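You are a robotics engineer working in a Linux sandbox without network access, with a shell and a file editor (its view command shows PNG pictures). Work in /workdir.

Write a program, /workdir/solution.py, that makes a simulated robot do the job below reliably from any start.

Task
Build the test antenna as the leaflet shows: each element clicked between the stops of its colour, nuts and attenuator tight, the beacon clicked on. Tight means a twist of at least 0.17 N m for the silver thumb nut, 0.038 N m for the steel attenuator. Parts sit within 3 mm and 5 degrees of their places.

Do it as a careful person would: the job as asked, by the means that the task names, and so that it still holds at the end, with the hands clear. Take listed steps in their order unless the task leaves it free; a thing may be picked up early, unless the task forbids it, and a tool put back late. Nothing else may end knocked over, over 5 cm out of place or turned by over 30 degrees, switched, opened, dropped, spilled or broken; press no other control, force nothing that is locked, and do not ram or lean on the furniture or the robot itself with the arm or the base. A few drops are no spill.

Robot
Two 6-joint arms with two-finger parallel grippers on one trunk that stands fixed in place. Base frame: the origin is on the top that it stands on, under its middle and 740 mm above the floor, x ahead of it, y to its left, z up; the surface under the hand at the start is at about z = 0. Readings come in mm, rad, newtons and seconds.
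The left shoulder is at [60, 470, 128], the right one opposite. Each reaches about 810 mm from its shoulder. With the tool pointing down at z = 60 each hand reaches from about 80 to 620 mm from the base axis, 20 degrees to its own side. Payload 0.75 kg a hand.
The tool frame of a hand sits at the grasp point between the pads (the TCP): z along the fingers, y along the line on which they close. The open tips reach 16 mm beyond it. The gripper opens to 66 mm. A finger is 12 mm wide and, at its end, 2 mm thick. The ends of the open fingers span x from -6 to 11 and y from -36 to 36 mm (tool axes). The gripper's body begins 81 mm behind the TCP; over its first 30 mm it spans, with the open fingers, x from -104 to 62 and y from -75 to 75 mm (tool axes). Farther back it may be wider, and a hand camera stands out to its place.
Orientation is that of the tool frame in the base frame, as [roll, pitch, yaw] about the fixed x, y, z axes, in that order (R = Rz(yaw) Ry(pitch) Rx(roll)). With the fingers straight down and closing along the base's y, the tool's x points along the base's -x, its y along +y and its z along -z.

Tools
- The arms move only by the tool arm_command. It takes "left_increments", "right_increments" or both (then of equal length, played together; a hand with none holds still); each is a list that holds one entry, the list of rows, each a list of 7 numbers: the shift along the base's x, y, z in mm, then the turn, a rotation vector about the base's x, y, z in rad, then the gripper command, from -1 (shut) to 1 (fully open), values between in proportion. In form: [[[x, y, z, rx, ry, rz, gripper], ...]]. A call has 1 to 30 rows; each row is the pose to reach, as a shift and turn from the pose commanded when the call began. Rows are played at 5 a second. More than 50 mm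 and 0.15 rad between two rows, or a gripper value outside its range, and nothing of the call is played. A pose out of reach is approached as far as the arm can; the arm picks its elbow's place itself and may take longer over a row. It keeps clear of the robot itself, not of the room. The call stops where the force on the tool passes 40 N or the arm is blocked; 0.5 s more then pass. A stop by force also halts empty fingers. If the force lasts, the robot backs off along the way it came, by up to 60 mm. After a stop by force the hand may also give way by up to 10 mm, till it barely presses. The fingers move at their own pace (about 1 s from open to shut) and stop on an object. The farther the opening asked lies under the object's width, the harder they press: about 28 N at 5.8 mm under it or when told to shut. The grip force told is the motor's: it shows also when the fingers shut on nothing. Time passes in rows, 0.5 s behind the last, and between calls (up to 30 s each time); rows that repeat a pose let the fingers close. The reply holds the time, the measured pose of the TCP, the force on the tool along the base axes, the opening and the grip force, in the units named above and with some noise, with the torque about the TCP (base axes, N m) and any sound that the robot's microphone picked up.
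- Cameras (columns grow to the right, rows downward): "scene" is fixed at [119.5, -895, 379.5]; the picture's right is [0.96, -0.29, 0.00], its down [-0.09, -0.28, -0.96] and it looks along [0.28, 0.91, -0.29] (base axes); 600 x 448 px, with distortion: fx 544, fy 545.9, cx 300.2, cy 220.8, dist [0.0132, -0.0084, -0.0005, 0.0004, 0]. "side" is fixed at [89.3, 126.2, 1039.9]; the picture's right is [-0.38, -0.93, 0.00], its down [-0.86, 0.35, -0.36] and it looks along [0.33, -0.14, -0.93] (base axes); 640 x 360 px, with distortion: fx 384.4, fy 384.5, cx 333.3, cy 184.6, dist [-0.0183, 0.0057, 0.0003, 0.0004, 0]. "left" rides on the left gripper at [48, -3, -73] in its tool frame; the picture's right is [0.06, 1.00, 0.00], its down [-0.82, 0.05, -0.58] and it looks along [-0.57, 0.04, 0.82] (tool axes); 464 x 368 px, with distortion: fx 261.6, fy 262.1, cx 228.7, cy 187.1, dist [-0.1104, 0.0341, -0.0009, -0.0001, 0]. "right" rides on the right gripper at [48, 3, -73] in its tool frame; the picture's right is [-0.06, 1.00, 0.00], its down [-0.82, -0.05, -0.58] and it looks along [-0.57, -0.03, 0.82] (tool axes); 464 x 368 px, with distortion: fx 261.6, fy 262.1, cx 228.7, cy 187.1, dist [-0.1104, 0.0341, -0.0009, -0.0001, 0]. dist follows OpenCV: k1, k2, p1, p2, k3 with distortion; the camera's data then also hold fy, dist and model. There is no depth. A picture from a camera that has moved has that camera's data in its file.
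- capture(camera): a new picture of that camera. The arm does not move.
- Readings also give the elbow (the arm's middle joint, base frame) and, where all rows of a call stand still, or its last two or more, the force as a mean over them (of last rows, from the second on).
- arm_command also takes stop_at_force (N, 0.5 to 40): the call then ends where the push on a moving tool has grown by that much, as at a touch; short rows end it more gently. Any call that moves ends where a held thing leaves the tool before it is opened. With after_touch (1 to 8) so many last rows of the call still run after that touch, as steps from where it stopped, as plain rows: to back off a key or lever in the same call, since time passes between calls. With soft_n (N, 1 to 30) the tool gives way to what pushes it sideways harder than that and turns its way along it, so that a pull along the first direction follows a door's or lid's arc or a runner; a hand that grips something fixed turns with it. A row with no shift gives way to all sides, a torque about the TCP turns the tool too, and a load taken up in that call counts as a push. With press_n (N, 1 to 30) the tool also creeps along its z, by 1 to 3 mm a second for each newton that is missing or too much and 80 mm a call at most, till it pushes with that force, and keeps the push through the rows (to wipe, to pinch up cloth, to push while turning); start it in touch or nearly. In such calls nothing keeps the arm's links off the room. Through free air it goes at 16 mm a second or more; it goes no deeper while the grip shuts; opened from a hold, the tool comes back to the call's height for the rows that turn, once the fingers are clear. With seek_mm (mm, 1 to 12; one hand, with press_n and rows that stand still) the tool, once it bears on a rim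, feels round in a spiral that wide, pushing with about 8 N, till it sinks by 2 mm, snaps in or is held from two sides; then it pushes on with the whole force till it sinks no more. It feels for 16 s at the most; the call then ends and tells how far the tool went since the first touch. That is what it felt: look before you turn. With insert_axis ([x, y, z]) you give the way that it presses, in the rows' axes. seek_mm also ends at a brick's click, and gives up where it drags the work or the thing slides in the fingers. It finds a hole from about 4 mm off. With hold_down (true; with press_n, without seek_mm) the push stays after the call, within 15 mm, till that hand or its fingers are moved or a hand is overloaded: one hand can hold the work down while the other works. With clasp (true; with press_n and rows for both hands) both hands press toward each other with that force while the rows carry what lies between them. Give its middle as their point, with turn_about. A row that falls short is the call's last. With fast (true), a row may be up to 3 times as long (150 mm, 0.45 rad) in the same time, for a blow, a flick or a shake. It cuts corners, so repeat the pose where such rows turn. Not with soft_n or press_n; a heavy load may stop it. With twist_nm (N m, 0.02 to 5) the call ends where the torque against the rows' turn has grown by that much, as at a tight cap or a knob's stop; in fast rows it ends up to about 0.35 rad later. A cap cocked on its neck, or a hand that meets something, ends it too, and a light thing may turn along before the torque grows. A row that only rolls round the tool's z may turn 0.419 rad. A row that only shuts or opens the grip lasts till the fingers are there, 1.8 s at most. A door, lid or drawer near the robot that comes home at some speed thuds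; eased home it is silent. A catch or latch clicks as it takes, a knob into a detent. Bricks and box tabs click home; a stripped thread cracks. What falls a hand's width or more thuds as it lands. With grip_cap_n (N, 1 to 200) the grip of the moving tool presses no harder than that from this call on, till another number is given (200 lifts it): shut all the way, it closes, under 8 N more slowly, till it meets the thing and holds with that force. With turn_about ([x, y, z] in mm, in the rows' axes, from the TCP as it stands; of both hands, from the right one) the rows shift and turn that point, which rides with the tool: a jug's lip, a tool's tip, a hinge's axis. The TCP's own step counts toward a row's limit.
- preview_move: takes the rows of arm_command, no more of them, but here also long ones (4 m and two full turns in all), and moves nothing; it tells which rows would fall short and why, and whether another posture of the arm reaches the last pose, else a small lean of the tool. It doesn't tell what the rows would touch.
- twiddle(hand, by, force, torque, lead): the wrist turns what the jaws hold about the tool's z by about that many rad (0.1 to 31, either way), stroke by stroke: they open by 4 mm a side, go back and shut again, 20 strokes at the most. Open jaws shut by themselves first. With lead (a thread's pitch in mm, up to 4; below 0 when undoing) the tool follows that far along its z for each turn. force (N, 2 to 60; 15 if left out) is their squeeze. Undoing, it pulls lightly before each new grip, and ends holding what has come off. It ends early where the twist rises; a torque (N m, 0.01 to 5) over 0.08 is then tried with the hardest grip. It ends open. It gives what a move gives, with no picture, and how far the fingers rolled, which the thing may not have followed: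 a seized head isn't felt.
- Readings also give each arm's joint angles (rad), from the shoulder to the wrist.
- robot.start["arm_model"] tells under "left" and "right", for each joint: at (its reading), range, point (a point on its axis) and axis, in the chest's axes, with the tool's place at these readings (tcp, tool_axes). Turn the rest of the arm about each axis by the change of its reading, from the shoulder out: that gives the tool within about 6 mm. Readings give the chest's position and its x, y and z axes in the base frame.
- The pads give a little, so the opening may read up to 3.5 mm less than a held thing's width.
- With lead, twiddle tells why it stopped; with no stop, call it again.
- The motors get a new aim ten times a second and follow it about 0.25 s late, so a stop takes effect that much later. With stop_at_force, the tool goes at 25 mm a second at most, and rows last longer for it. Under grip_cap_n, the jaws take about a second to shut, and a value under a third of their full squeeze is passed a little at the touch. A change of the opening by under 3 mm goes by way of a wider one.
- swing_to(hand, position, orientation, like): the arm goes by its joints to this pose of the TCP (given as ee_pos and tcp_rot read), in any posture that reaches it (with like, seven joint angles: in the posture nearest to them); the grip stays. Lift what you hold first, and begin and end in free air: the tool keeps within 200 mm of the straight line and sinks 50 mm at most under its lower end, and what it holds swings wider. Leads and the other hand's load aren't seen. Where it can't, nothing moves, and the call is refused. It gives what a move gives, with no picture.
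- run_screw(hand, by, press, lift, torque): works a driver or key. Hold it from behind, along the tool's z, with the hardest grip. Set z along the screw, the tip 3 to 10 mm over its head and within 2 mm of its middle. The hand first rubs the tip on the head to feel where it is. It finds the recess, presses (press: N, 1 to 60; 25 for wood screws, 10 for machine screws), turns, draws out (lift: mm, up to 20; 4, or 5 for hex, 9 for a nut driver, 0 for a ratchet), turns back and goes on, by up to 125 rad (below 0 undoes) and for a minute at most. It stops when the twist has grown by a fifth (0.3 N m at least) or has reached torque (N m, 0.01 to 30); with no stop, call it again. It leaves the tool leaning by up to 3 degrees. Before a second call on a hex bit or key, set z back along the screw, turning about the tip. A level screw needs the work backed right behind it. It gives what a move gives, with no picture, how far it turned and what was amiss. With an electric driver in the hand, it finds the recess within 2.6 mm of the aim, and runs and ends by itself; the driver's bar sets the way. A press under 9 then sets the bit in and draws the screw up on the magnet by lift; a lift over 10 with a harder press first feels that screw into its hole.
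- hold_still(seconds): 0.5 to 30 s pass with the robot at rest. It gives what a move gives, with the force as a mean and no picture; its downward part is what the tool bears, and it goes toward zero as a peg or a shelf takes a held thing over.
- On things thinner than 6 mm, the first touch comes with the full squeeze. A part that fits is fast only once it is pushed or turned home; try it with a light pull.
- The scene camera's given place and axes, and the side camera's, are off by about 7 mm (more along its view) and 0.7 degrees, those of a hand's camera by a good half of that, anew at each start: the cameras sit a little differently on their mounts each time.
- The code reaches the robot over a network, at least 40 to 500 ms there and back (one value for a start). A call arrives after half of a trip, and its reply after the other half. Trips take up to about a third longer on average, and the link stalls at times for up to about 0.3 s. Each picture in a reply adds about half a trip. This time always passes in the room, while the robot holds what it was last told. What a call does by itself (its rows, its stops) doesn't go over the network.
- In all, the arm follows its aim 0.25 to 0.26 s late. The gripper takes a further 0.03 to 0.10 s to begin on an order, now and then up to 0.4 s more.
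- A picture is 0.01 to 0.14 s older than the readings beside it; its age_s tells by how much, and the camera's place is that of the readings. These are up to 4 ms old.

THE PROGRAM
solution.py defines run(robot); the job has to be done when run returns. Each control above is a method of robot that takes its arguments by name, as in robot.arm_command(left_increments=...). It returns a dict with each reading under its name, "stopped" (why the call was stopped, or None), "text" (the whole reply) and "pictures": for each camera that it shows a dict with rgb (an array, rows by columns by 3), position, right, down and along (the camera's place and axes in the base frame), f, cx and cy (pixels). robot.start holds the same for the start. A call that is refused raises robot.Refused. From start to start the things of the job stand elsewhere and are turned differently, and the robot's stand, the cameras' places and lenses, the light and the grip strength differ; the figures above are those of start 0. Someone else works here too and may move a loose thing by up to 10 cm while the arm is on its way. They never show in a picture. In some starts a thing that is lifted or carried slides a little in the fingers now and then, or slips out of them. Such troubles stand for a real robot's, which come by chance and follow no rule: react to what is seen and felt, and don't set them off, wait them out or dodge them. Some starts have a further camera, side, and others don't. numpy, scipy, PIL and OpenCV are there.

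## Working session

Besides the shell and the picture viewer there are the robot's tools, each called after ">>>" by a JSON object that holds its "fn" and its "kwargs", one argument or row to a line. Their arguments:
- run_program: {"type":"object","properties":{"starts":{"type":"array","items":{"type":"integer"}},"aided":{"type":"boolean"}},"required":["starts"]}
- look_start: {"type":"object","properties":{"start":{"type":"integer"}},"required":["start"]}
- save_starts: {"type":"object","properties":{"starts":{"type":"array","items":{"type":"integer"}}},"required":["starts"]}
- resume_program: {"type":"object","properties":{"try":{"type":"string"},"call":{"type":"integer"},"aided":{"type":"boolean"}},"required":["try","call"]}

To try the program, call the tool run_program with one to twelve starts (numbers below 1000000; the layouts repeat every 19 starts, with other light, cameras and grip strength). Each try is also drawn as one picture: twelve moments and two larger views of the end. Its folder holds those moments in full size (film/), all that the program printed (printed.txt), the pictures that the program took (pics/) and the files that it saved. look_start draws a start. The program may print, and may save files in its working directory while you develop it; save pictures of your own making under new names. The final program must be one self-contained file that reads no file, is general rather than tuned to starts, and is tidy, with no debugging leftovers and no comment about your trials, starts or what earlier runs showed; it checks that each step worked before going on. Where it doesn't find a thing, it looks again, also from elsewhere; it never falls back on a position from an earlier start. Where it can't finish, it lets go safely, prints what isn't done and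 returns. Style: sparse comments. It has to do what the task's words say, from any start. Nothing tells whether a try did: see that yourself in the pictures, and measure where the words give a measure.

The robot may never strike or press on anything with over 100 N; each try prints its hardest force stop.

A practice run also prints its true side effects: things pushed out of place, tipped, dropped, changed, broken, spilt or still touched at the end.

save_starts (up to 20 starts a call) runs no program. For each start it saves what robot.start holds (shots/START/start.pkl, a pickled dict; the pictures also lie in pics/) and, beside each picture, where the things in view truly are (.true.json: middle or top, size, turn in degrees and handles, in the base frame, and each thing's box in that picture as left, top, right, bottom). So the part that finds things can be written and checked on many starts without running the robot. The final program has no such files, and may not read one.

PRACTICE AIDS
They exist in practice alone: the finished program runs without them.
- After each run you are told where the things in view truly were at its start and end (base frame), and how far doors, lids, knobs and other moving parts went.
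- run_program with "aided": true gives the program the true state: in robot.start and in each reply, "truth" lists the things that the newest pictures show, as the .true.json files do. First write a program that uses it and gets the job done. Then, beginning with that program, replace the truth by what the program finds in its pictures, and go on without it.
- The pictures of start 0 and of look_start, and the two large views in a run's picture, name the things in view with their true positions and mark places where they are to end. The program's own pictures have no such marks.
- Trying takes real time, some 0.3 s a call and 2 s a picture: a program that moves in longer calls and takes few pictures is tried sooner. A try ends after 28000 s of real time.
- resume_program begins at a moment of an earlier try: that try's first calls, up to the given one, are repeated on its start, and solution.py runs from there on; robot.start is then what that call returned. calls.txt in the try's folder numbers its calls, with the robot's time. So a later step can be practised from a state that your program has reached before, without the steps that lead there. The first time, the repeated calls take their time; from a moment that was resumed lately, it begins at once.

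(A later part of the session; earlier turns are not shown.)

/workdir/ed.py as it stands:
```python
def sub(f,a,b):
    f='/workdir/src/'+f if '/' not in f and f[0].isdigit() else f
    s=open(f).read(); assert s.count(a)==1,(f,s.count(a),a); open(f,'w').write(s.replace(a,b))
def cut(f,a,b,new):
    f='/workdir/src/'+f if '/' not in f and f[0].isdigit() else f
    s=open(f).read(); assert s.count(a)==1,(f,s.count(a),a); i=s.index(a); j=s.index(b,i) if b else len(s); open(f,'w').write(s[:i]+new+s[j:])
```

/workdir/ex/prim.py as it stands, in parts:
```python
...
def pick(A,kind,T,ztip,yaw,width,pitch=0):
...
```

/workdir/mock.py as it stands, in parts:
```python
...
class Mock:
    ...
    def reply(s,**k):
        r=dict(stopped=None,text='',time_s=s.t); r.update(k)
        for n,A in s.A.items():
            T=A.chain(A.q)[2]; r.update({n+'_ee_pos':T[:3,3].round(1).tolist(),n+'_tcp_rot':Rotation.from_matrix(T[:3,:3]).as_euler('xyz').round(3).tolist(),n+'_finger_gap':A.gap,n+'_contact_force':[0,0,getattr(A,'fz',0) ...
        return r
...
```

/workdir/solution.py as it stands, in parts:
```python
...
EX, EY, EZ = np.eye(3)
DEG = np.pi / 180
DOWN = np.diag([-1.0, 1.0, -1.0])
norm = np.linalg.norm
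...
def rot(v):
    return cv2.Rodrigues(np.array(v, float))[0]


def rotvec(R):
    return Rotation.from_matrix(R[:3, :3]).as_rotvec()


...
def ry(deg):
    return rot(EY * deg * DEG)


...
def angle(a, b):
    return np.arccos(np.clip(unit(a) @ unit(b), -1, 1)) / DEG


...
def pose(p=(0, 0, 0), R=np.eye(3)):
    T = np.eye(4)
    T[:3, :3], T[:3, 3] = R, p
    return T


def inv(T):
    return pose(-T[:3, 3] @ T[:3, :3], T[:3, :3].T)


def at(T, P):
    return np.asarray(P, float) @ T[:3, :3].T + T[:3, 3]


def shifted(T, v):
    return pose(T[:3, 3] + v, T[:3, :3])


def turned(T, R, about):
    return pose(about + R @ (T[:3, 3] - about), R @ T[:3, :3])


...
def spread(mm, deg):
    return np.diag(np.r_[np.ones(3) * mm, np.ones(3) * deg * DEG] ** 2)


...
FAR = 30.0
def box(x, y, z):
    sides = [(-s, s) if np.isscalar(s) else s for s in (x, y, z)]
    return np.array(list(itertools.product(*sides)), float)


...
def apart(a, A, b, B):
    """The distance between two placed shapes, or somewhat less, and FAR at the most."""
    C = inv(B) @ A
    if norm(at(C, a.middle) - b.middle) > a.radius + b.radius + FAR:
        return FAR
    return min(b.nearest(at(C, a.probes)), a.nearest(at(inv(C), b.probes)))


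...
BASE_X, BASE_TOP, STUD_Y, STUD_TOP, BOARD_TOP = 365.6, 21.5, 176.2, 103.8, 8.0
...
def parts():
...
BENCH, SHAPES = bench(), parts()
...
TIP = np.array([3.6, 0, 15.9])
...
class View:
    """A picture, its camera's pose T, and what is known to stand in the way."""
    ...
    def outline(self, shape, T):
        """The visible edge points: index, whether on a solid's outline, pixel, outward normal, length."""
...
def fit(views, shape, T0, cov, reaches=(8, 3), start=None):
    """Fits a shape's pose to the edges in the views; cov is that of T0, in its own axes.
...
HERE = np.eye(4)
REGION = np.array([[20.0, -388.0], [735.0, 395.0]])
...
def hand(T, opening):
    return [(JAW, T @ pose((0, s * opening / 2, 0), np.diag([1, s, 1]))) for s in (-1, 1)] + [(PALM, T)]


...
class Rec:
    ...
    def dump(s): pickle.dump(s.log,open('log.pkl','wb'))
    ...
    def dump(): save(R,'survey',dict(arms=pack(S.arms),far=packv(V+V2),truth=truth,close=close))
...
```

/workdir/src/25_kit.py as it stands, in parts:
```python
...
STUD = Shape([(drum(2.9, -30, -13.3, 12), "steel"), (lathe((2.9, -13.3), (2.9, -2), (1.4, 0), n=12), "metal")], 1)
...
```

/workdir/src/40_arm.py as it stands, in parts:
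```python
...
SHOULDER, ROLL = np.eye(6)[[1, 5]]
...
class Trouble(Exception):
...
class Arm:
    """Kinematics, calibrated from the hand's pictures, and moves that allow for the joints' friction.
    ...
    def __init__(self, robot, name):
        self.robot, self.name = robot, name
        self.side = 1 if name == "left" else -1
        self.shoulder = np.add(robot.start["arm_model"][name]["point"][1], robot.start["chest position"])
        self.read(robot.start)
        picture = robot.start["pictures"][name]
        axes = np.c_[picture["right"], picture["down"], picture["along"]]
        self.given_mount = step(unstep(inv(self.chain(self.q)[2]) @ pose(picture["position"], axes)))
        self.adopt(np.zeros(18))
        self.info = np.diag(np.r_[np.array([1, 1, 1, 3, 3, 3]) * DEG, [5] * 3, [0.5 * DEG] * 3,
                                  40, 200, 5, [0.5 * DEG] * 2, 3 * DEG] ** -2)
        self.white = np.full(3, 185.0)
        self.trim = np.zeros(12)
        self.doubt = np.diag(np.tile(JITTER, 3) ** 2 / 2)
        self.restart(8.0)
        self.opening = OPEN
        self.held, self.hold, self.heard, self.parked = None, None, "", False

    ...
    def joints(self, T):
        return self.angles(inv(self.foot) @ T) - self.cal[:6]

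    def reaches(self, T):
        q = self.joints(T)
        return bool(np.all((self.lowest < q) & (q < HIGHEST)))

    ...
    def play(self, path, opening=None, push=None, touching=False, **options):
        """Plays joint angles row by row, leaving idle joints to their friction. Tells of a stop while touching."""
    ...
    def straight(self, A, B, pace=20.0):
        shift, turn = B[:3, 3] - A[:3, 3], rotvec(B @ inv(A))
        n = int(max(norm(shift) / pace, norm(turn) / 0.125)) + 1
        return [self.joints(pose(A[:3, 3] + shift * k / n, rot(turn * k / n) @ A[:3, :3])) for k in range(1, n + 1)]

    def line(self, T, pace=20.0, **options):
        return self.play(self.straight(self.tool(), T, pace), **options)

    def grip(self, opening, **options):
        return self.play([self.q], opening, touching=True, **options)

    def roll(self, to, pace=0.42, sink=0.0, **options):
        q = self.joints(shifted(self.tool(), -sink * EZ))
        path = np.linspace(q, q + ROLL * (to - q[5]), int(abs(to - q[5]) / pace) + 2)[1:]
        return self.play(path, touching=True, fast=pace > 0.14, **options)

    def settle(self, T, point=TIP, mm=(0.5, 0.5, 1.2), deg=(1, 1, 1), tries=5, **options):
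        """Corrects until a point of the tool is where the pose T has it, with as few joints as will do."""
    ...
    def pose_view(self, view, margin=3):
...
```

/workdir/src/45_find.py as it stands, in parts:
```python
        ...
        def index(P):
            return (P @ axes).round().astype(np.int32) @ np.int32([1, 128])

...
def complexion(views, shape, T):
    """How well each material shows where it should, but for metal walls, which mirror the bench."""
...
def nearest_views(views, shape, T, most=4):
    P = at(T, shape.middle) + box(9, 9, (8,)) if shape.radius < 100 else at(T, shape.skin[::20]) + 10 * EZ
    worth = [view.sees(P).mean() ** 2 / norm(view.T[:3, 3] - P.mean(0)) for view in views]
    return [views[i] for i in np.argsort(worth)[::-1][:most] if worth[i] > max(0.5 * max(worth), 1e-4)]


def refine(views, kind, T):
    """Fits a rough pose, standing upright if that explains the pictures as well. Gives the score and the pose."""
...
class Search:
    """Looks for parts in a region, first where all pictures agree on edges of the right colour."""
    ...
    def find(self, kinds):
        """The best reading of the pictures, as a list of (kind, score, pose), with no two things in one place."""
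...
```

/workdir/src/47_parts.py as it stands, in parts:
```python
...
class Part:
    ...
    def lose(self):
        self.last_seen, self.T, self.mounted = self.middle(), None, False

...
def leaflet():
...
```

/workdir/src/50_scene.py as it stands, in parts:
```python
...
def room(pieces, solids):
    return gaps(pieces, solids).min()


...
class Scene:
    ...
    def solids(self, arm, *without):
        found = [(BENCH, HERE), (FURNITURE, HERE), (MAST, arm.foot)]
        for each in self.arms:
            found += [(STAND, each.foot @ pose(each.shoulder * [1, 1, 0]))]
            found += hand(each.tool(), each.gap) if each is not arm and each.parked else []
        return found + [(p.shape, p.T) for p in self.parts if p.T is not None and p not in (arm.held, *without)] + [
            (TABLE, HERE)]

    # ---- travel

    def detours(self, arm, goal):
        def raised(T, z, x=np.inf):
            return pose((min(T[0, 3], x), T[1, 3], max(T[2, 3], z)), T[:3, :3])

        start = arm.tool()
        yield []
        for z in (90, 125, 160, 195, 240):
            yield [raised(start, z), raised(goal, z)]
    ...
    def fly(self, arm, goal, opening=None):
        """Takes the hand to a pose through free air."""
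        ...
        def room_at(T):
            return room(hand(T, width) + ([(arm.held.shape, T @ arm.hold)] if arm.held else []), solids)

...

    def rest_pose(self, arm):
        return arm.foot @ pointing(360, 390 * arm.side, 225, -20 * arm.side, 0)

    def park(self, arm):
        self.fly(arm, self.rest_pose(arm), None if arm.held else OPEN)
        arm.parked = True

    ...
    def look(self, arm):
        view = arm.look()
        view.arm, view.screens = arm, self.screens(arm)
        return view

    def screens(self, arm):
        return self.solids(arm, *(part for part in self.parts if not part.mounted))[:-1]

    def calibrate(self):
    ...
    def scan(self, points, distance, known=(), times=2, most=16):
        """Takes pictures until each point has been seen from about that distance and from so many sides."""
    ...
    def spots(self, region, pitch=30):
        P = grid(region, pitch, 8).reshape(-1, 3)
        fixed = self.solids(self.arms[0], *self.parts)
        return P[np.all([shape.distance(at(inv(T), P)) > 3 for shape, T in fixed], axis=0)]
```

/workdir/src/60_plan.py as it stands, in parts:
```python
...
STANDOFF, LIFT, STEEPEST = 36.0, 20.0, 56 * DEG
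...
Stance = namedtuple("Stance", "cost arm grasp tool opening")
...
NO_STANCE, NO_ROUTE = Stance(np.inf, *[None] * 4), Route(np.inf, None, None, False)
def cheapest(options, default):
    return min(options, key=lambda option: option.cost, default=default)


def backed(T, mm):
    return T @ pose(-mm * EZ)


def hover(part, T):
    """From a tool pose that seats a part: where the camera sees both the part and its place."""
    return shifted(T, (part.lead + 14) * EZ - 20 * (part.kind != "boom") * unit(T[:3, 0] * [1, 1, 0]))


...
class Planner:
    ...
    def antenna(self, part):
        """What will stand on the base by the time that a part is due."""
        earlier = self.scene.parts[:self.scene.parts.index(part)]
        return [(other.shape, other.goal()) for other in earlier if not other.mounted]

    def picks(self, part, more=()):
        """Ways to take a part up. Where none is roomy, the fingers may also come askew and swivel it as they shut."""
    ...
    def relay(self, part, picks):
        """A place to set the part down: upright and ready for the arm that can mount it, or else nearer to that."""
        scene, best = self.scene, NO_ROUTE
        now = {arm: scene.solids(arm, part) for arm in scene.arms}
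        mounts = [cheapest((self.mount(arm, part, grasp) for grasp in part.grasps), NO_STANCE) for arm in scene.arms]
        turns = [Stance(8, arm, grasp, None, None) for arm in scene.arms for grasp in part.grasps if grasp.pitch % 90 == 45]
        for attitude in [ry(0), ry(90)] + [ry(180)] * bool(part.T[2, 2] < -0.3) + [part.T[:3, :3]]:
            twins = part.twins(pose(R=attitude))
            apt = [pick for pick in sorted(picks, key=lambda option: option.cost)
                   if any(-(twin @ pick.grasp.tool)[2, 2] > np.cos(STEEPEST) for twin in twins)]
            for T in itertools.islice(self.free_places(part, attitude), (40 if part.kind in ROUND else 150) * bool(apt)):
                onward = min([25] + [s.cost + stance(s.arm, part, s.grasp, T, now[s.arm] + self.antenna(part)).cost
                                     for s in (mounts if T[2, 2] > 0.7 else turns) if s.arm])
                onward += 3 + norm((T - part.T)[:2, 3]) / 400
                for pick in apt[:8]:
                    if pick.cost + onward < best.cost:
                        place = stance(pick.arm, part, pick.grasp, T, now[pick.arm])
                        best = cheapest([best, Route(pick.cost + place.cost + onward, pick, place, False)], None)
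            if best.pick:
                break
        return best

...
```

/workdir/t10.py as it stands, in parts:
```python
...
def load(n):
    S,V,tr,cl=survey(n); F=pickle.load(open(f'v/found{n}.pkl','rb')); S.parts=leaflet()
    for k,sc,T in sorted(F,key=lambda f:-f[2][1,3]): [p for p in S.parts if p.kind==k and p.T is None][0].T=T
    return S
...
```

```bash
cd /workdir && python3 - <<'E'
from ed import *
cut('60_plan.py','        turns = [Stance','            twins = part','''        for attitude in [ry(0), ry(90)] + [ry(180)] * bool(part.T[2, 2] < -0.3) + [part.T[:3, :3]]:
            turns = [Stance(8, arm, grasp, None, None) for arm in scene.arms for grasp in part.grasps
                     if grasp.pitch == (45 if attitude[2, 2] > -0.3 else 135)]
''')
E
timeout 500 python3 t10.py 196 201
cat > src/70_skills.py <<'E'
# ---------------------------------------------------------------- handling parts

# Per screwed part: the grip and twist that run it down, and those that tighten it.
TWISTS = {"nut": (6, 0.1, 200, 0.24), "attenuator": (6, 0.04, 14, 0.065)}
FULL_GRIP = 200


def rooted(T, mm, deg, about):
    """A pose's covariance in its own axes, given along the bench's axes and about a point."""
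    return spread(np.array(mm), np.array(deg), inv(T) @ pose(about))


class Worker:
    def __init__(self, scene):
        self.scene = scene

    def sight(self, arm, part, mm):
        """Checks with the hand's camera that a loose part is where it was, and corrects its pose."""
        view, tilted = self.scene.look(arm), part.T[2, 2] < 0.999
        cov = rooted(part.T, (mm, mm, 0.3), (0.3 + tilted, 0.3 + tilted, mm * (tilted or part.kind not in ROUND) + 0.1),
                     part.middle())
        T, _, score = fit([view], part.shape, part.T, cov, (3 * mm + 3, 5, 3))
        score *= np.sqrt(complexion([view], part.shape, T))
        note("sight", view, part.shape, T, part.T, score)
        if score < 0.45 or norm(at(T, part.shape.middle) - part.middle()) > 3 * mm:
            part.lose()
            raise Trouble(f"the {part.name} is no longer where it was")
        part.T = T

    def inspect_hold(self, arm):
        """Measures how the part sits in the fingers, where it may have slid."""
        view, shape = self.scene.look(arm), arm.held.shape
        T0, pads = view.tool @ arm.hold, inv(arm.hold) @ pose(TIP - 5 * EZ)
        T, _, score = fit([view], shape, T0, spread(np.array([1.5, 0.6, 0.7]), np.array([1, 2, 0.6]), pads), (8, 4, 3))
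        for slide, swing in itertools.product((0, 3, 6), (0, -10, 10)):
            start = shifted(turned(T0, rot(view.tool[:3, 1] * swing * DEG), at(T0, pads[:3, 3])), -slide * EZ)
            slid, _, other = fit([view], shape, T0, spread(np.array([2, 0.6, 4]), np.array([1, 8, 0.6]), pads), (9, 4, 3), start)
            if other - 0.05 > score:
                T, score = slid, other - 0.05
        note("hold", view, shape, T, T0, score)
        if score < 0.35:
            raise Trouble(f"the {arm.held.name} doesn't sit right in the fingers")
        arm.hold = inv(view.tool) @ T
        view.screens.append((shape, T))
        return view

    def take(self, part, pick):
        arm, relative = pick.arm, inv(part.T) @ pick.tool
        self.scene.fly(arm, backed(pick.tool, STANDOFF), pick.opening)
        self.sight(arm, part, 3)
        arm.line(backed(part.T @ relative, 16))
        self.sight(arm, part, 1.5)
        tool = part.T @ relative
        arm.line(backed(tool, 1.5), pace=6)
        if arm.settle(tool, mm=(0.7, 0.7, 1), deg=(1.5, 1.5, 1.5), tries=3) > 3:
            part.lose()
            raise Trouble(f"something is in the way of the fingers at the {part.name}")
        arm.grip(0, grip_cap_n=FULL_GRIP)
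        note("grip", arm, tool)
        if not -4.5 < arm.gap - pick.grasp.width < 1.5:
            part.lose()
            raise Trouble(f"the fingers didn't shut on the {part.name} as they should")
        arm.held, arm.grasp, arm.hold = part, pick.grasp, inv(pick.grasp.tool)
        arm.line(shifted(tool, LIFT * EZ), pace=7)

    def release(self, arm, opening):
        arm.held.T = arm.tool() @ arm.hold
        arm.held = None
        arm.grip(opening)

    def set_down(self, place):
        arm = place.arm
        part, goal = arm.held, place.tool @ inv(place.grasp.tool)
        self.scene.fly(arm, shifted(place.tool, LIFT * EZ))
        self.inspect_hold(arm)
        tool = goal @ inv(arm.hold)
        arm.line(shifted(tool, 5 * EZ), pace=7)
        arm.line(shifted(tool, -0.5 * EZ), pace=3, touching=True)
        note("down", arm, tool)
        self.release(arm, place.opening)
        arm.line(backed(tool, STANDOFF), pace=10)
        part.T = goal
        self.sight(arm, part, 3)

    def aim(self, arm, goal):
        """The tool pose that seats the held part, from one picture of the part and of its place."""
        part, view = arm.held, self.inspect_hold(arm)
        if part.bearer:
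            shape, T0, cov = part.bearer.shape, part.bearer.T, ((1, 1, 0.4), 0.1)
        elif part.kind == "boom":
            shape, T0, cov = BENCH, HERE, (1, 0.3)
        else:
            shape, T0, cov = STUD, pose((*part.seat[:2, 3], STUD_TOP)), ((0.8, 0.8, 0.3), 0.01)
        view.screens = [solid for solid in view.screens if solid[0] not in (shape, BENCH)]
        T, _, score = fit([view], shape, T0, rooted(T0, *cov, goal[:3, 3] + part.lead * EZ), (6, 3, 3))
        note("aim", view, shape, T, T0, score)
        if score < 0.35 and part.bearer:
            part.bearer.lose()
            raise Trouble(f"the {part.bearer.name} is not in its place")
        return (T @ inv(T0) if score > 0.35 else HERE) @ goal @ inv(arm.hold)

    def lower(self, arm, seat, height, pace=3.0):
        """Lowers the tool to a height over its seat. Gives how far above that it stays."""
        arm.line(shifted(seat, height * EZ), pace=pace, touching=True)
        note("lower %.0f" % height, arm, seat)
        return (arm.tool() - seat)[2, 3] - height

    def stir(self, arm, seat, height, radius):
        """Feels for the way in, round a small circle, pressing lightly."""
        swing = radius / STUD_Y * (arm.held.kind == "boom")
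        circle = [turned(shifted(seat, [radius * np.cos(a), radius * np.sin(a), height]),
                         rot(swing * np.sin(2.5 * a) * EZ), seat[:3, 3]) for a in np.arange(10) * np.pi / 4]
        arm.play([arm.joints(T) for T in circle + [shifted(seat, height * EZ)]], touching=True)
        note("stir %.0f" % height, arm, seat)
        return (arm.tool() - seat)[2, 3] - height

    def slide_on(self, arm, seat):
        lead = arm.held.lead
        for height in np.linspace(lead - 7, 0, int(lead / 18) + 2):
            short = self.lower(arm, seat, height, 3 if height > lead - 8 else 6)
            if short > 2.5 and all(self.stir(arm, seat, height + max(short - 4, 0), r) > 2.5 for r in (1.5, 2.5)):
                return False
        return self.lower(arm, seat, -0.5) < 2.5

    def click_on(self, arm, seat):
        arm.heard = ""
        for height in (4, 0, -2, -4, -6, -8):
            short = self.lower(arm, seat, height)
            if "snap" not in arm.heard and short + height > 2.5 and short > 2.5:
                short = self.stir(arm, seat, height, 1.5)
            if "snap" in arm.heard:
                return self.lower(arm, seat, min(height, -1.5)) < 12
            if short + height > 5 and short > 3:
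                break
        return False

    def screw_on(self, arm, seat):
        part = arm.held
        height = part.lead - 5
        if self.lower(arm, seat, height, 2) > 3.3 and all(self.stir(arm, seat, height, r) > 3.3 for r in (1.2, 2.2)):
            return False
        light, snug, hard, tight = TWISTS[part.kind]
        wound, opening = 2.8 * arm.side, arm.grasp.width + 10
        axis = (seat @ arm.hold)[:3, 3]
        arm.roll(wound, sink=1)
        note("wound", arm, seat)
        arm.roll(-wound, sink=1.5, twist_nm=2 * snug)
        note("first", arm, seat)
        left = min((arm.tool() - seat)[2, 3], part.lead - 3)
        self.release(arm, opening)

        def stroke(start, grip, twist, pace):
            arm.roll(start)
            q = arm.joints(pose(axis + (arm.grasp.tool[2, 3] + max(left, 0)) * EZ, DOWN))
            tool = arm.tool(q + ROLL * (start - q[5]))
            arm.settle(tool, 12 * EZ, mm=(0.7, 0.7, 1.2), deg=(1, 1, 5), tries=4)
            arm.grip(0, grip_cap_n=grip)
            if not -4.5 < arm.gap - arm.grasp.width < 1.5 or "pop" in arm.heard:
                part.lose()
                raise Trouble(f"the {part.name} came off")
            stop = arm.roll(-start, pace, twist_nm=twist)
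            note("stroke %.1f %s" % (left, stop), arm, tool)
            turn = abs(arm.q[5] - start)
            arm.grip(opening)
            return turn if stop else np.inf

        arm.heard = ""
        for _ in range(16):
            if stroke(wound, light, snug, 0.42) < np.inf or left < -2:
                if stroke(0.25 * wound, hard, tight, 0.05) < np.inf:
                    return True
            left -= 0.85
        raise Trouble(f"the {part.name} doesn't get tight")

    def mount(self, place):
        arm = place.arm
        part, goal = arm.held, place.tool @ inv(place.grasp.tool)
        fasten = self.screw_on if part.kind in SCREWS else self.click_on if part.bearer else self.slide_on
        self.scene.fly(arm, hover(part, place.tool))
        for _ in range(4):
            seat = self.aim(arm, goal)
            arm.line(shifted(seat, (part.lead + 5) * EZ), pace=7)
            arm.settle(shifted(seat, (part.lead + 3.5) * EZ), arm.hold[:3, 3], (0.5, 0.5, 2),
                       (0.3, 1, 0.15) if part.kind == "boom" else (1, 1, 1))
            note("over", arm, seat)
            fastened = fasten(arm, seat)
            if fastened and arm.held:
                self.release(arm, place.opening)
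            if part.kind in SCREWS:
                arm.roll(arm.joints(seat)[5])
            clear = shifted(seat, (part.lead + 5) * EZ)
            arm.play(arm.straight(arm.tool(), clear, 10) + arm.straight(clear, hover(part, place.tool), 10))
            if fastened:
                part.T, part.mounted = part.goal(), True
                return self.confirm([self.scene.look(arm)], part)
        raise Trouble(f"the {part.name} doesn't go on")

    def confirm(self, views, part):
        for view in views:
            view.screens = [solid for solid in self.scene.screens(view.arm) if solid[1] is not part.T]
        goal = part.goal()
        T, _, score = fit(views, part.shape, goal, rooted(goal, (1, 1, 1), (1, 1, 1), goal[:3, 3]), (9, 5, 3))
        note("confirm", views[0], part.shape, T, goal, score)
        if score < 0.4:
            part.lose()
            raise Trouble(f"the {part.name} is not in its place")


E
cat > src/80_job.py <<'E'
# ---------------------------------------------------------------- the job


class Job:
    def __init__(self, robot):
        self.scene = Scene(robot)
        self.parts, self.planner, self.worker = self.scene.parts, Planner(self.scene), Worker(self.scene)

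    def search(self, views, region, kinds):
        return Search(views, np.clip(region, *REGION), self.scene.solids(self.scene.arms[0])[1:-1]).find(kinds)

    def lost(self):
        return [part for part in self.parts if part.T is None]

    def survey(self, region, distance, views=()):
        """Looks a region over for the parts whose places aren't known, and closer at what is in doubt."""
        scene = self.scene
        new = scene.scan(scene.spots(np.clip(region, *REGION)), distance, views)
        for arm in scene.arms * bool(views):
            arm.calibrate([view for view in new if view.arm is arm], (6, 4, 3))
        views = [*views, *new]
        for view in views:
            view.arm.pose_view(view)
        for part in self.parts:
            if part.T is not None and not part.mounted and np.all(np.clip(part.middle()[:2], *region) == part.middle()[:2]):
                near = nearest_views(views, part.shape, part.T)
                if near and refine(near, part.kind, part.T)[0] < DOUBTFUL:
                    part.lose()
        found = self.search(views, region, [part.kind for part in self.lost()])
        for kind, score, T in sorted(found, key=lambda thing: -thing[1]):
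            shape = SHAPES[kind]
            if kind == "boom":
                score, T = refine(scene.scan(at(T, box(range(-180, 181, 60), 8, (15,))), 220, most=4), kind, T)
            elif score < 0.72 or T[2, 2] < 0.999:
                middle = at(T, shape.middle)
                close = scene.scan(middle + box(18, 18, (0, 14)), 170, most=3) + nearest_views(views, shape, T)
                _, score, T = (self.search(close, middle[:2] + [[-28], [28]], [kind]) + [(kind, 0, T)])[0]
            note("found %s %.2f" % (kind, score), T)
            if score > 0.5:
                next(part for part in self.lost() if part.kind == kind).T = T

    def seek(self, part):
        if part.last_seen is not None:
            self.survey(part.last_seen[:2] + [[-125], [125]], 220)
        for distance in (280, 220):
            if part.T is None:
                self.survey(REGION, distance)
        if part.T is None:
            raise Trouble(f"the {part.name} is nowhere to be seen")

    def pair_up(self):
        """Of two like parts, the one further left goes on the left stud."""
        for a, b in zip(self.parts, self.parts[1:]):
            if a.kind == b.kind and not (a.mounted or b.mounted or b.T is None):
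                if a.T is None or a.T[1, 3] < b.T[1, 3]:
                    a.T, b.T, b.last_seen = b.T, a.T, a.last_seen

    def carry(self, part, route):
        note("carry %s %s" % (part.kind, route.mounts), route)
        self.worker.take(part, route.pick)
        (self.worker.mount if route.mounts else self.worker.set_down)(route.place)

    def move_aside(self, part):
        route = self.planner.relay(part, list(self.planner.picks(part)))
        if route.pick:
            self.carry(part, route)
        return bool(route.pick)

    def hemmed_in(self, part):
        """Whether the antenna will be in the way of taking a part up when its turn comes."""
        if part.mounted or part.T is None or np.any(abs(part.middle()[:2] - [BASE_X, 0]) > [110, 260]):
            return False
        now, then = [cheapest(itertools.islice(self.planner.picks(part, more), 12), NO_STANCE).cost
                     for more in ([], self.planner.antenna(part))]
        return then > now + 2

    def advance(self, part):
        """Takes one step toward having a part mounted."""
        if part.T is None:
            return self.seek(part)
        if part.kind == "boom":
            for other in filter(self.hemmed_in, self.parts[self.parts.index(part) + 1:]):
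                self.move_aside(other)
        route = self.planner.route(part, self.planner.picks(part))
        if route.pick:
            return self.carry(part, route)
        loose = [other for other in self.parts if other.T is not None and not other.mounted and other is not part]
        for other in sorted(loose, key=lambda p: apart(p.shape, p.T, part.shape, part.T)):
            if apart(other.shape, other.T, part.shape, part.T) < FAR and self.move_aside(other):
                return None
        part.lose()
        raise Trouble(f"no hand can take the {part.name}")

    def recover(self):
        """Sets down what a hand still holds, and draws the hand back."""
        for arm in self.scene.arms:
            part = arm.held
            if part and arm.gap > 6:
                try:
                    self.scene.rise(arm)
                    part.T = arm.tool() @ arm.hold
                    route = self.planner.relay(part, [Stance(0, arm, arm.grasp, None, None)])
                    if route.place:
                        self.worker.set_down(route.place)
                except Trouble as trouble:
                    print("Trouble:", trouble)
            if arm.held:
                self.worker.release(arm, arm.grasp.width + 12)
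                part.lose()
            elif not arm.opening:
                arm.grip(max(arm.gap + 10, 30))
            if not arm.parked:
                self.scene.rise(arm)

    def undone(self):
        return [part for part in self.parts if not part.mounted]

    def build(self):
        self.survey(REGION, 280, self.scene.calibrate())
        steps = dict.fromkeys(self.parts, 0)
        while self.undone() and max(steps.values()) < 12:
            self.pair_up()
            part = self.undone()[0]
            steps[part] += 1
            try:
                self.advance(part)
            except Trouble as trouble:
                print("Trouble:", trouble)
                self.recover()

    def leave(self):
        for arm in self.scene.arms:
            if not arm.parked:
                self.scene.park(arm)


E
python3 - <<'E'
from ed import *
sub('40_arm.py','self.held, self.hold, self.heard, self.parked = None, None, "", False','self.held, self.grasp, self.hold, self.heard, self.parked = None, None, None, "", False')
sub('50_scene.py','    def rest_pose(','''    def rise(self, arm):
        """Lifts the hand, and what it holds, clear of what is round it."""
        start, solids, path = arm.tool(), self.solids(arm), []
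        way = EZ if arm.held else -start[:3, 2]
        for mm in range(5, 120, 5):
            T = shifted(start, mm * way)
            if arm.reaches(T):
                path.append(arm.joints(T))
            if not arm.reaches(T) or mm > 25 and room(self.load(arm, T, arm.gap), solids) > 6:
                break
        arm.play(path, touching=True)

    def rest_pose(''')
sub('50_scene.py','    # ---- travel\n','''    def load(self, arm, T, opening):
        return hand(T, opening) + ([(arm.held.shape, T @ arm.hold)] if arm.held else [])

    # ---- travel
''')
sub('50_scene.py','room(hand(T, width) + ([(arm.held.shape, T @ arm.hold)] if arm.held else []), solids)','room(self.load(arm, T, width), solids)')
E
cat > ex/dbg.py <<'E'
# ---- development harness
import pickle, time, traceback, os, sys
np.set_printoptions(precision=1, suppress=True, linewidth=200)
class Rec:
    def __init__(s, robot): s.robot=robot; s.start=robot.start; s.Refused=robot.Refused; s.n=0; s.t=0; s.log=[]
    def __getstate__(s): return {'n':s.n,'t':s.t}
    def __setstate__(s,d): s.__dict__.update(d)
    def __getattr__(s,name):
        if name.startswith('__') or name=='robot': raise AttributeError(name)
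        def call(**kw):
            r=getattr(s.robot,name)(**kw); s.n+=1; s.t=r.get('time_s',s.t)
            s.log.append((name,kw,{k:v for k,v in r.items() if k!='pictures'}))
            if r.get('heard') and 'snap' not in str(r['heard']): print('   HEARD',s.n,r['heard'])
            if r.get('stopped') and 'torque' not in r['stopped']: print('   STOP',s.n,r['stopped'])
            return r
        return call
def _draw(v,items,sc=1.5):
    im=cv2.resize(v.raw[...,::-1].copy(),None,fx=sc,fy=sc,interpolation=cv2.INTER_CUBIC)
    for sh,T in items:
        i,rim,uv,n,ln=v.outline(sh,T)
        for u,r in zip(uv,rim): cv2.circle(im,tuple((((u+.5)*sc-.5)*8).round().astype(int)),6,(255,0,255) if r else (255,255,0),-1,cv2.LINE_AA,3)
    return im
def _f(v): return ','.join('%.1f'%x for x in v)
def checkpoint():
    S=JOB.scene
    if any(A.held for A in S.arms) or getattr(REC.robot,'mock',0): return
    pickle.dump(dict(n=REC.n,arms=[{k:v for k,v in A.__dict__.items() if k not in ('robot','lens','reply','held','grasp')} for A in S.arms],
        lens=[{k:v for k,v in A.lens.__dict__.items() if k in ('focal','middle','dist','free','gap')} for A in S.arms],parts=[(p.T,p.last_seen,p.mounted) for p in S.parts]),open('ck%d.pkl'%REC.n,'wb'))
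def note(tag,*a):
    if not a: print(REC.n,tag)
    elif isinstance(a[0],View):
        v,sh,T,T0,sc=a; d=at(T,sh.middle)-at(T0,sh.middle); r=rotvec(T@inv(T0))/DEG
        if tag=='hold': d=d@v.tool[:3,:3]; r=r@v.tool[:3,:3]
        print(' ',REC.n,tag,'%.2f'%sc,_f(d),'r',_f(r))
        if not getattr(REC.robot,'mock',0): cv2.imwrite('d%04d_%s.jpg'%(REC.n,tag),_draw(v,[(sh,T)]))
    elif isinstance(a[0],Arm):
        A,T=a; print(' ',REC.n,tag[:28],_f(at(A.tool(),15*EZ)-at(T,15*EZ)),'F',','.join('%.0f'%x for x in A.force),'M%.2f'%(np.array(A.reply[A.name+'_moment'])@A.tool()[:3,2]),'q%.2f'%A.q[5],'g',A.gap,A.heard)
    elif isinstance(a[0],Route):
        r=a[0]; checkpoint(); print(REC.n,'t%.0f'%REC.t,tag,r.pick.arm.name,'p%d'%r.pick.grasp.pitch,'c%.1f/%.1f'%(r.pick.cost,r.place.cost),'o%.0f'%(r.pick.opening-r.pick.grasp.width),at(r.pick.tool,TIP).round(),at(r.place.tool,TIP).round())
    else: print(' ',REC.n,tag,a[0][:3,3].round(),'T%.0f'%angle(a[0][:3,2],EZ))
    sys.stdout.flush()
def restore(f):
    d=pickle.load(open(f,'rb')); J=Job.__new__(Job); S=J.scene=Scene.__new__(Scene); S.parts=J.parts=leaflet(); S.rng=np.random.default_rng(0); S.arms=[]
    for a,l in zip(d['arms'],d['lens']):
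        A=Arm.__new__(Arm); A.__dict__.update(a); A.robot=REC; A.held=A.grasp=None; A.lens=View.__new__(View); A.lens.__dict__.update(l); A.lens.arm=A; S.arms.append(A)
    for p,s in zip(S.parts,d['parts']): p.T,p.last_seen,p.mounted=s
    J.planner,J.worker=Planner(S),Worker(S); REC.n=d['n']; J.begin=lambda:None
    return J
_run,_Job=run,Job
def run(robot):
    global REC,Job
    REC=Rec(robot); t=time.process_time()
    def Job(r):
        global JOB,Job
        Job=_Job; JOB=restore(RESUME) if RESUME else Job(r); return JOB
    try: _run(REC)
    except Exception: print(traceback.format_exc())
    pickle.dump(REC.log,open('log.pkl','wb')); print('END calls',REC.n,'t%.0f'%REC.t,'cpu %.0f'%(time.process_time()-t))
E
cat > src/90_run.py <<'E'
def run(robot):
    job = Job(robot)
    for stage in (job.build, job.leave):
        try:
            stage()
        except Trouble as trouble:
            print("Trouble:", trouble)
    print("Not done: " + ", ".join(part.name for part in job.undone()) if job.undone() else "The antenna is built.")
E
python3 - <<'E'
from ed import *
sub('80_job.py','''    def build(self):
        self.survey(REGION, 280, self.scene.calibrate())
''','''    def begin(self):
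        self.survey(REGION, 280, self.scene.calibrate())

    def build(self):
        self.begin()
''')
E
cat > bd.sh <<'E'
#!/bin/bash
cd /workdir; (cat src/*.py; echo "RESUME='$1'"; cat ex/dbg.py; cat ex/quiet.py) > solution.py; python3 -c "import solution"
E
cat > ex/quiet.py <<'E'
import builtins
def print(*a,**k):
    s=' '.join(str(x) for x in a); open('trace.txt','a').write(s+'\n')
    if s.startswith(('Tr','Not','The','END')): builtins.print(s[-700:])
E
./bd.sh
```

```text
6 135s bus:L24/4/2 {att 1>3} bla:R0/0/0>L0/0/2 red:L12/2/2 yel:L0/0/0>R0/0/2 gre:R110/7/1>R55/3/2>R0/0/2 pur:L0/0/0>R0/0/2 att:R12/3/0>L0/1/1 bea:R24/2/3 
11 99s pos:R55/7/2>R35/2/4 {att 1>4} bla:R0/0/0>L0/0/2 red:L12/1/3 ora:R110/4/1>R55/3/2>R0/0/2 yel:L0/0/0>R0/0/2 blu:L12/2/0>R0/0/2 pur:L0/0/0>R0/0/2 att:L24/4/1>L0/1/1 bash: ./bd.sh: Permission denied
```

```bash
cd /workdir && chmod +x bd.sh && ./bd.sh && python3 -m pyflakes solution.py 2>/dev/null | head
```

```text
(no output)
```

>>> {"fn": "run_program", "kwargs": {
  "starts": [214,226],
  "aided": true
}}

```text
start 214: the program ran to its end; ended at 1034 s after 444 calls; force stops 3, the hardest at 45 N; side effects: none; picture: runs/025_start214/film.png
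truly, at the start (base frame, mm): aluminium boom middle [273.0, -10.0, 24.0], turned -90.0 degrees; black post middle [626.0, 288.0, 23.0], turned -82.0 degrees; cream bush middle [472.0, 168.0, 14.0], turned -106.0 degrees; black post middle [466.0, -300.0, 31.0], turned 178.0 degrees; cream bush middle [150.0, -213.0, 6.0], turned 148.0 degrees; silver thumb nut middle [312.0, 144.0, 15.0], turned -1.0 degrees; silver thumb nut middle [305.0, -256.0, 15.0], turned 76.0 degrees; black reflector middle [177.0, -287.0, 16.0], turned -173.0 degrees; white dipole middle [499.0, 260.0, 20.0], turned -13.0 degrees; brown director middle [389.0, -351.0, 24.0], turned 36.0 degrees; red director middle [190.0, 338.0, 16.0], turned -171.0 degrees; orange director middle [496.0, -124.0, 16.0], turned -168.0 degrees; yellow director middle [185.0, 208.0, 16.0], turned -39.0 degrees; green director middle [166.0, -154.0, 16.0], turned 165.0 degrees; blue director middle [240.0, 293.0, 24.0], turned -106.0 degrees; purple director middle [182.0, 126.0, 16.0], turned 167.0 degrees
truly, at the end (base frame, mm): aluminium boom middle [366.0, -9.0, 89.0], turned -90.0 degrees; black post middle [367.0, 166.0, 45.0], turned 17.0 degrees; cream bush middle [367.0, 166.0, 74.0], turned -169.0 degrees; black post middle [366.0, -185.0, 45.0], turned 176.0 degrees; cream bush middle [366.0, -186.0, 74.0], turned -139.0 degrees; silver thumb nut middle [366.0, 167.0, 108.0], turned 144.0 degrees; silver thumb nut middle [291.0, 169.0, 15.0], turned 103.0 degrees; black reflector middle [177.0, -287.0, 16.0], turned -173.0 degrees; white dipole middle [499.0, 260.0, 20.0], turned -13.0 degrees; brown director middle [390.0, -351.0, 24.0], turned 36.0 degrees; red director middle [190.0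, 338.0, 16.0], turned -171.0 degrees; orange director middle [496.0, -124.0, 16.0], turned -168.0 degrees; yellow director middle [185.0, 208.0, 16.0], turned -39.0 degrees; green director middle [166.0, -154.0, 16.0], turned 165.0 degrees; blue director middle [241.0, 293.0, 24.0], turned -106.0 degrees; purple director middle [182.0, 126.0, 16.0], turned 167.0 degrees
Trouble: stopped in row 7 (left hand): the held thing left the tool; the commanded pose is now the measured one
Trouble: the nut doesn't sit right in the fingers
Trouble: the nut doesn't sit right in the fingers
Trouble: the nut doesn't sit right in the fingers
Trouble: the nut doesn't sit right in the fingers
Trouble: the nut doesn't sit right in the fingers
Trouble: the hand fell short of its aim
Trouble: the hand fell short of its aim
Trouble: the hand fell short of its aim
Trouble: stopped in row 1 (left hand): the force on the tool passed its limit at 40 N (the readings are from after the stop); the commanded pose is now the measured one
Trouble: the nut doesn't sit right in the fingers
Not done: nut, nut, white element, black element, brown element, red element, orange element, yellow element, green element, blue element, purple element, attenuator, beacon
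END calls 444 t1034 cpu 362

start 226: the program ran to its end; ended at 1026 s after 500 calls; force stops 2, the hardest at 40 N; side effects: none; picture: runs/025_start226/film.png
truly, at the start (base frame, mm): aluminium boom middle [273.0, -110.0, 24.0], turned -90.0 degrees; black post middle [116.0, -3.0, 23.0], turned -67.0 degrees; cream bush middle [231.0, 128.0, 14.0], turned 38.0 degrees; black post middle [463.0, -230.0, 31.0], turned -47.0 degrees; cream bush middle [394.0, -350.0, 14.0], turned 0.0 degrees; silver thumb nut middle [295.0, 126.0, 15.0], turned -90.0 degrees; silver thumb nut middle [305.0, -340.0, 16.0], turned 56.0 degrees; black reflector middle [463.0, -397.0, 24.0], turned -171.0 degrees; white dipole middle [549.0, 211.0, 20.0], turned 44.0 degrees; brown director middle [436.0, -288.0, 24.0], turned 28.0 degrees; red director middle [473.0, -36.0, 24.0], turned 5.0 degrees; orange director middle [219.0, -419.0, 19.0], turned -107.0 degrees; yellow director middle [457.0, 40.0, 24.0], turned 96.0 degrees; green director middle [526.0, -449.0, 16.0], turned 118.0 degrees; blue director middle [343.0, 179.0, 24.0], turned 95.0 degrees; purple director middle [192.0, -62.0, 16.0], turned 58.0 degrees
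truly, at the end (base frame, mm): aluminium boom middle [365.0, -111.0, 89.0], turned -90.0 degrees; black post middle [366.0, 66.0, 45.0], turned -7.0 degrees; cream bush middle [366.0, 65.0, 74.0], turned -173.0 degrees; black post middle [365.0, -287.0, 45.0], turned 50.0 degrees; cream bush middle [365.0, -287.0, 74.0], turned 59.0 degrees; silver thumb nut middle [365.0, 65.0, 105.0], turned -60.0 degrees; silver thumb nut middle [246.0, 96.0, 15.0], turned -32.0 degrees; black reflector middle [463.0, -397.0, 24.0], turned -171.0 degrees; white dipole middle [549.0, 211.0, 20.0], turned 44.0 degrees; brown director middle [436.0, -288.0, 24.0], turned 28.0 degrees; red director middle [473.0, -36.0, 24.0], turned 5.0 degrees; orange director middle [219.0, -419.0, 19.0], turned -108.0 degrees; yellow director middle [183.0, 34.0, 16.0], turned -98.0 degrees; green director middle [526.0, -449.0, 16.0], turned 118.0 degrees; blue director middle [343.0, 179.0, 24.0], turned 95.0 degrees; purple director middle [192.0, -62.0, 16.0], turned 58.0 degrees
Trouble: the nut came off
Trouble: something is in the way of the fingers at the nut
Trouble: the hand fell short of its aim
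Trouble: the nut doesn't sit right in the fingers
Trouble: the nut is no longer where it was
Trouble: stopped in row 1 (left hand): the force on the tool passed its limit at 40 N (the readings are from after the stop); the commanded pose is now the measured one
Trouble: stopped in row 1 (left hand): the force on the tool passed its limit at 40 N (the readings are from after the stop); the commanded pose is now the measured one
Trouble: the nut doesn't sit right in the fingers
Not done: nut, nut, white element, black element, brown element, red element, orange element, yellow element, green element, blue element, purple element, attenuator, beacon
END calls 500 t1026 cpu 286
```

```bash
cd /workdir; grep -v found runs/025_start214/trace.txt | sed -n '1,16p;52,100p' | cut -c1-130; echo; grep -v found runs/025_start226/trace.txt | awk '/carry nut/{f=1} f' | head -22 | cut -c1-130
```

```text
60 t147 carry post True left p12 c0.9/0.8 o18 [626. 297.  34.] [366. 176.  56.]
  64 sight 0.90 0.3,-0.0,0.3 r -0.1,-0.0,0.0
  66 sight 0.91 -0.2,-0.1,0.3 r 0.0,0.0,-0.0
  71 grip -1.0,0.1,-1.5 F 4,-1,-0 M-0.07 q2.56 g 18.6 
  75 hold 0.75 1.1,0.0,-1.1 r 0.2,0.4,0.0
  75 aim 0.53 -0.1,0.2,-0.0 r -0.0,0.0,0.0
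  77 over 0.2,0.2,85.8 F 1,-2,3 M-0.02 q-1.72 g 18.3 
  78 lower 75 -0.1,-0.5,75.2 F 2,-1,4 M0.01 q-1.72 g 18.3 
  79 lower 60 -0.2,-0.9,61.2 F 0,2,4 M0.02 q-1.71 g 18.3 
  80 lower 45 -0.4,-0.8,45.6 F 0,-1,5 M0.01 q-1.70 g 18.3 
  81 lower 30 -0.6,-0.7,29.8 F 0,-2,4 M0.00 q-1.69 g 18.3 
  82 lower 15 -0.7,-0.5,15.1 F 1,-2,4 M0.00 q-1.68 g 18.3 
  83 lower 0 -0.2,-0.7,1.5 F 0,-1,13 M0.01 q-1.67 g 18.3 
  84 lower -0 -0.2,-0.7,1.5 F -2,-1,15 M-0.03 q-1.67 g 18.3 
  87 confirm 0.76 0.5,-0.3,0.0 r 0.2,0.3,-0.0
87 t201 carry post True right p0 c0.4/0.4 o18 [ 467. -290.   41.] [ 366. -176.   55.]
  151 lower 20 -0.0,-0.0,18.9 F 0,0,3 M0.04 q-1.88 g 21.8 
  152 lower 10 -0.7,-0.2,9.1 F 1,0,3 M0.02 q-1.88 g 21.8 
  153 lower 0 -0.6,-0.4,-0.0 F 1,2,7 M0.08 q-1.88 g 21.8 
  154 lower -0 -0.3,-0.2,-0.2 F -2,-2,3 M0.01 q-1.89 g 21.8 
  157 confirm 0.91 -0.2,-0.4,0.4 r 1.0,0.9,-0.0
157 t306 carry boom True right p0 c0.6/0.5 o18 [274.  -0.  18.] [366.   0.  82.]
  160 sight 0.75 -0.2,-0.3,-0.8 r 0.1,0.3,0.3
  162 sight 0.76 -0.2,-0.4,0.2 r -0.1,0.3,-0.2
  166 grip 0.4,0.3,0.6 F 1,3,-0 M-0.04 q2.74 g 14.0 
  169 hold 0.83 0.0,0.0,0.8 r -0.4,0.1,0.0
  169 aim 0.79 -1.8,0.3,-0.6 r -0.3,-0.5,0.0
  175 over -0.3,0.3,30.8 F 4,6,0 M-0.00 q2.58 g 14.0 
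  176 lower 17 0.9,0.4,15.3 F -3,-6,-1 M0.05 q2.57 g 14.0 
  177 lower 9 0.1,-0.0,8.8 F 10,15,1 M-0.03 q2.57 g 14.0 
  178 lower 0 0.3,0.2,1.1 F 9,15,2 M0.01 q2.57 g 14.0 
  179 lower -0 0.3,0.2,1.2 F 9,14,1 M0.04 q2.57 g 14.0 
  182 confirm 0.92 -1.2,0.4,-0.1 r -0.1,0.1,0.0
182 t357 carry nut True left p0 c2.2/0.9 o18 [309. 154.  12.] [368. 178.  98.]
  185 sight 0.81 -0.5,0.2,0.0 r 0.0,-0.1,0.0
  187 sight 0.86 -0.0,0.2,0.5 r 0.0,-0.1,-0.0
  192 grip 0.4,-0.4,-0.5 F -2,2,1 M-0.02 q0.88 g 23.8 
  195 hold 0.93 0.8,0.1,-1.0 r 0.7,0.1,0.0
  195 aim 0.57 -0.6,0.7,-0.0 r 0.0,0.0,-0.0
  201 over -0.3,0.9,13.1 F 4,-5,-1 M0.04 q-1.61 g 23.8 
  202 lower 4 -0.0,0.0,7.1 F 3,-2,18 M0.01 q-1.61 g 23.8 
   STOP 203 stopped in row 7 (left hand): the held thing left the tool; the commanded pose is now the measured one
Trouble: stopped in row 7 (left hand): the held thing left the tool; the commanded pose is now the measured one
206 t397 carry nut False right p0 c1.0/0.8 o18 [ 304. -250.   12.] [268. -24.  12.]
  209 sight 0.82 -0.6,0.2,0.5 r 0.0,0.0,0.0
  211 sight 0.90 -0.2,-0.4,0.6 r 0.2,0.2,-0.0
  214 grip -0.6,-0.7,-1.0 F 1,1,0 M0.03 q-0.57 g 24.0 
  217 hold 0.72 0.4,0.0,-1.2 r -0.2,-2.2,0.1
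  219 down 0.6,0.7,0.5 F 2,4,10 M0.01 q-1.85 g 24.0 
  222 sight 0.70 0.6,0.9,-0.0 r -0.1,-0.0,0.0
222 t428 carry nut True left p0 c0.8/0.9 o18 [268. -23.  12.] [368. 178.  98.]
  227 sight 0.72 -0.7,0.5,0.3 r -0.0,0.2,0.0
  229 sight 0.75 -0.0,-0.1,0.5 r -0.0,0.3,-0.0
  234 grip 2.0,-0.6,1.6 F 2,-7,0 M-0.03 q-2.10 g 23.7 
  237 hold 0.88 -0.5,0.0,0.4 r 0.5,0.5,0.1
  237 aim 0.44 0.1,0.4,-0.0 r -0.0,0.0,-0.0
  243 over -0.3,-0.9,16.2 F -5,-0,25 M-0.02 q-1.62 g 21.8 
  244 lower 4 -0.2,-0.8,16.1 F -13,8,22 M0.06 q-1.61 g 21.3 
  245 stir 4 0.0,-0.8,16.4 F 5,-8,18 M0.00 q-1.61 g 21.3 
  246 stir 4 0.1,-0.8,16.5 F 5,-7,18 M0.01 q-1.62 g 21.3 
  249 hold 0.33 -2.3,-0.1,11.8 r 0.3,-10.9,-0.0
Trouble: the nut doesn't sit right in the fingers
  252 hold 0.18 -0.3,-0.7,-0.1 r 0.0,-1.6,0.0
Trouble: the nut doesn't sit right in the fingers
266 t541 carry nut True left p0 c1.4/0.9 o18 [289. 189.  12.] [368. 178.  98.]

200 t379 carry nut True left p0 c0.9/0.6 o18 [294. 239.  12.] [365. 173.  98.]
  203 sight 0.74 0.1,-0.5,0.1 r -0.0,-0.0,-0.0
  205 sight 0.75 0.1,-0.2,0.3 r -0.1,-0.1,-0.0
  208 grip -0.7,0.6,-1.2 F 2,-4,-0 M0.00 q-0.20 g 22.6 
  211 hold 0.87 -0.8,0.1,-1.7 r 0.2,-1.1,0.0
  211 aim 0.54 -0.6,-0.4,-0.0 r -0.0,-0.0,-0.0
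  214 over -0.1,-0.0,12.9 F -8,10,-3 M0.01 q2.11 g 22.6 
  215 lower 4 -0.1,-0.1,7.3 F 6,-8,10 M-0.03 q2.10 g 22.5 
  216 wound 1.9,-4.5,7.5 F 9,-13,5 M0.18 q2.78 g 22.4 
  218 first 5.4,-2.1,5.1 F 3,-1,0 M-0.02 q-2.78 g 22.0 
  228 stroke 5.1 None 1.5,-0.0,0.3 F 6,-9,-0 M-0.04 q-2.80 g 22.9 
  236 stroke 4.2 None 0.7,0.2,1.0 F 6,-7,3 M-0.06 q-2.79 g 22.6 
  246 stroke 3.4 None 1.0,-0.2,2.9 F 5,-6,5 M-0.04 q-2.79 g 23.0 
Trouble: the nut came off
256 t466 carry nut False right p0 c0.8/1.2 o18 [ 304. -231.   12.] [139.   5.   4.]
  259 sight 0.80 0.5,0.5,-0.2 r -0.1,0.3,-0.0
  261 sight 0.79 -0.4,0.1,-0.2 r -0.0,0.4,-0.0
  266 grip -0.1,-0.4,-0.9 F -1,-0,0 M0.04 q-0.06 g 22.5 
  269 hold 0.74 1.9,0.1,-3.6 r -0.2,9.1,0.0
  271 down 0.2,-0.4,1.3 F 0,0,9 M0.03 q-0.09 g 22.5 
  274 sight 0.74 0.7,0.1,0.1 r 0.1,-0.0,0.0
274 t500 carry nut True left p0 c1.6/0.6 o18 [139.   6.   4.] [365. 173.  98.]
```

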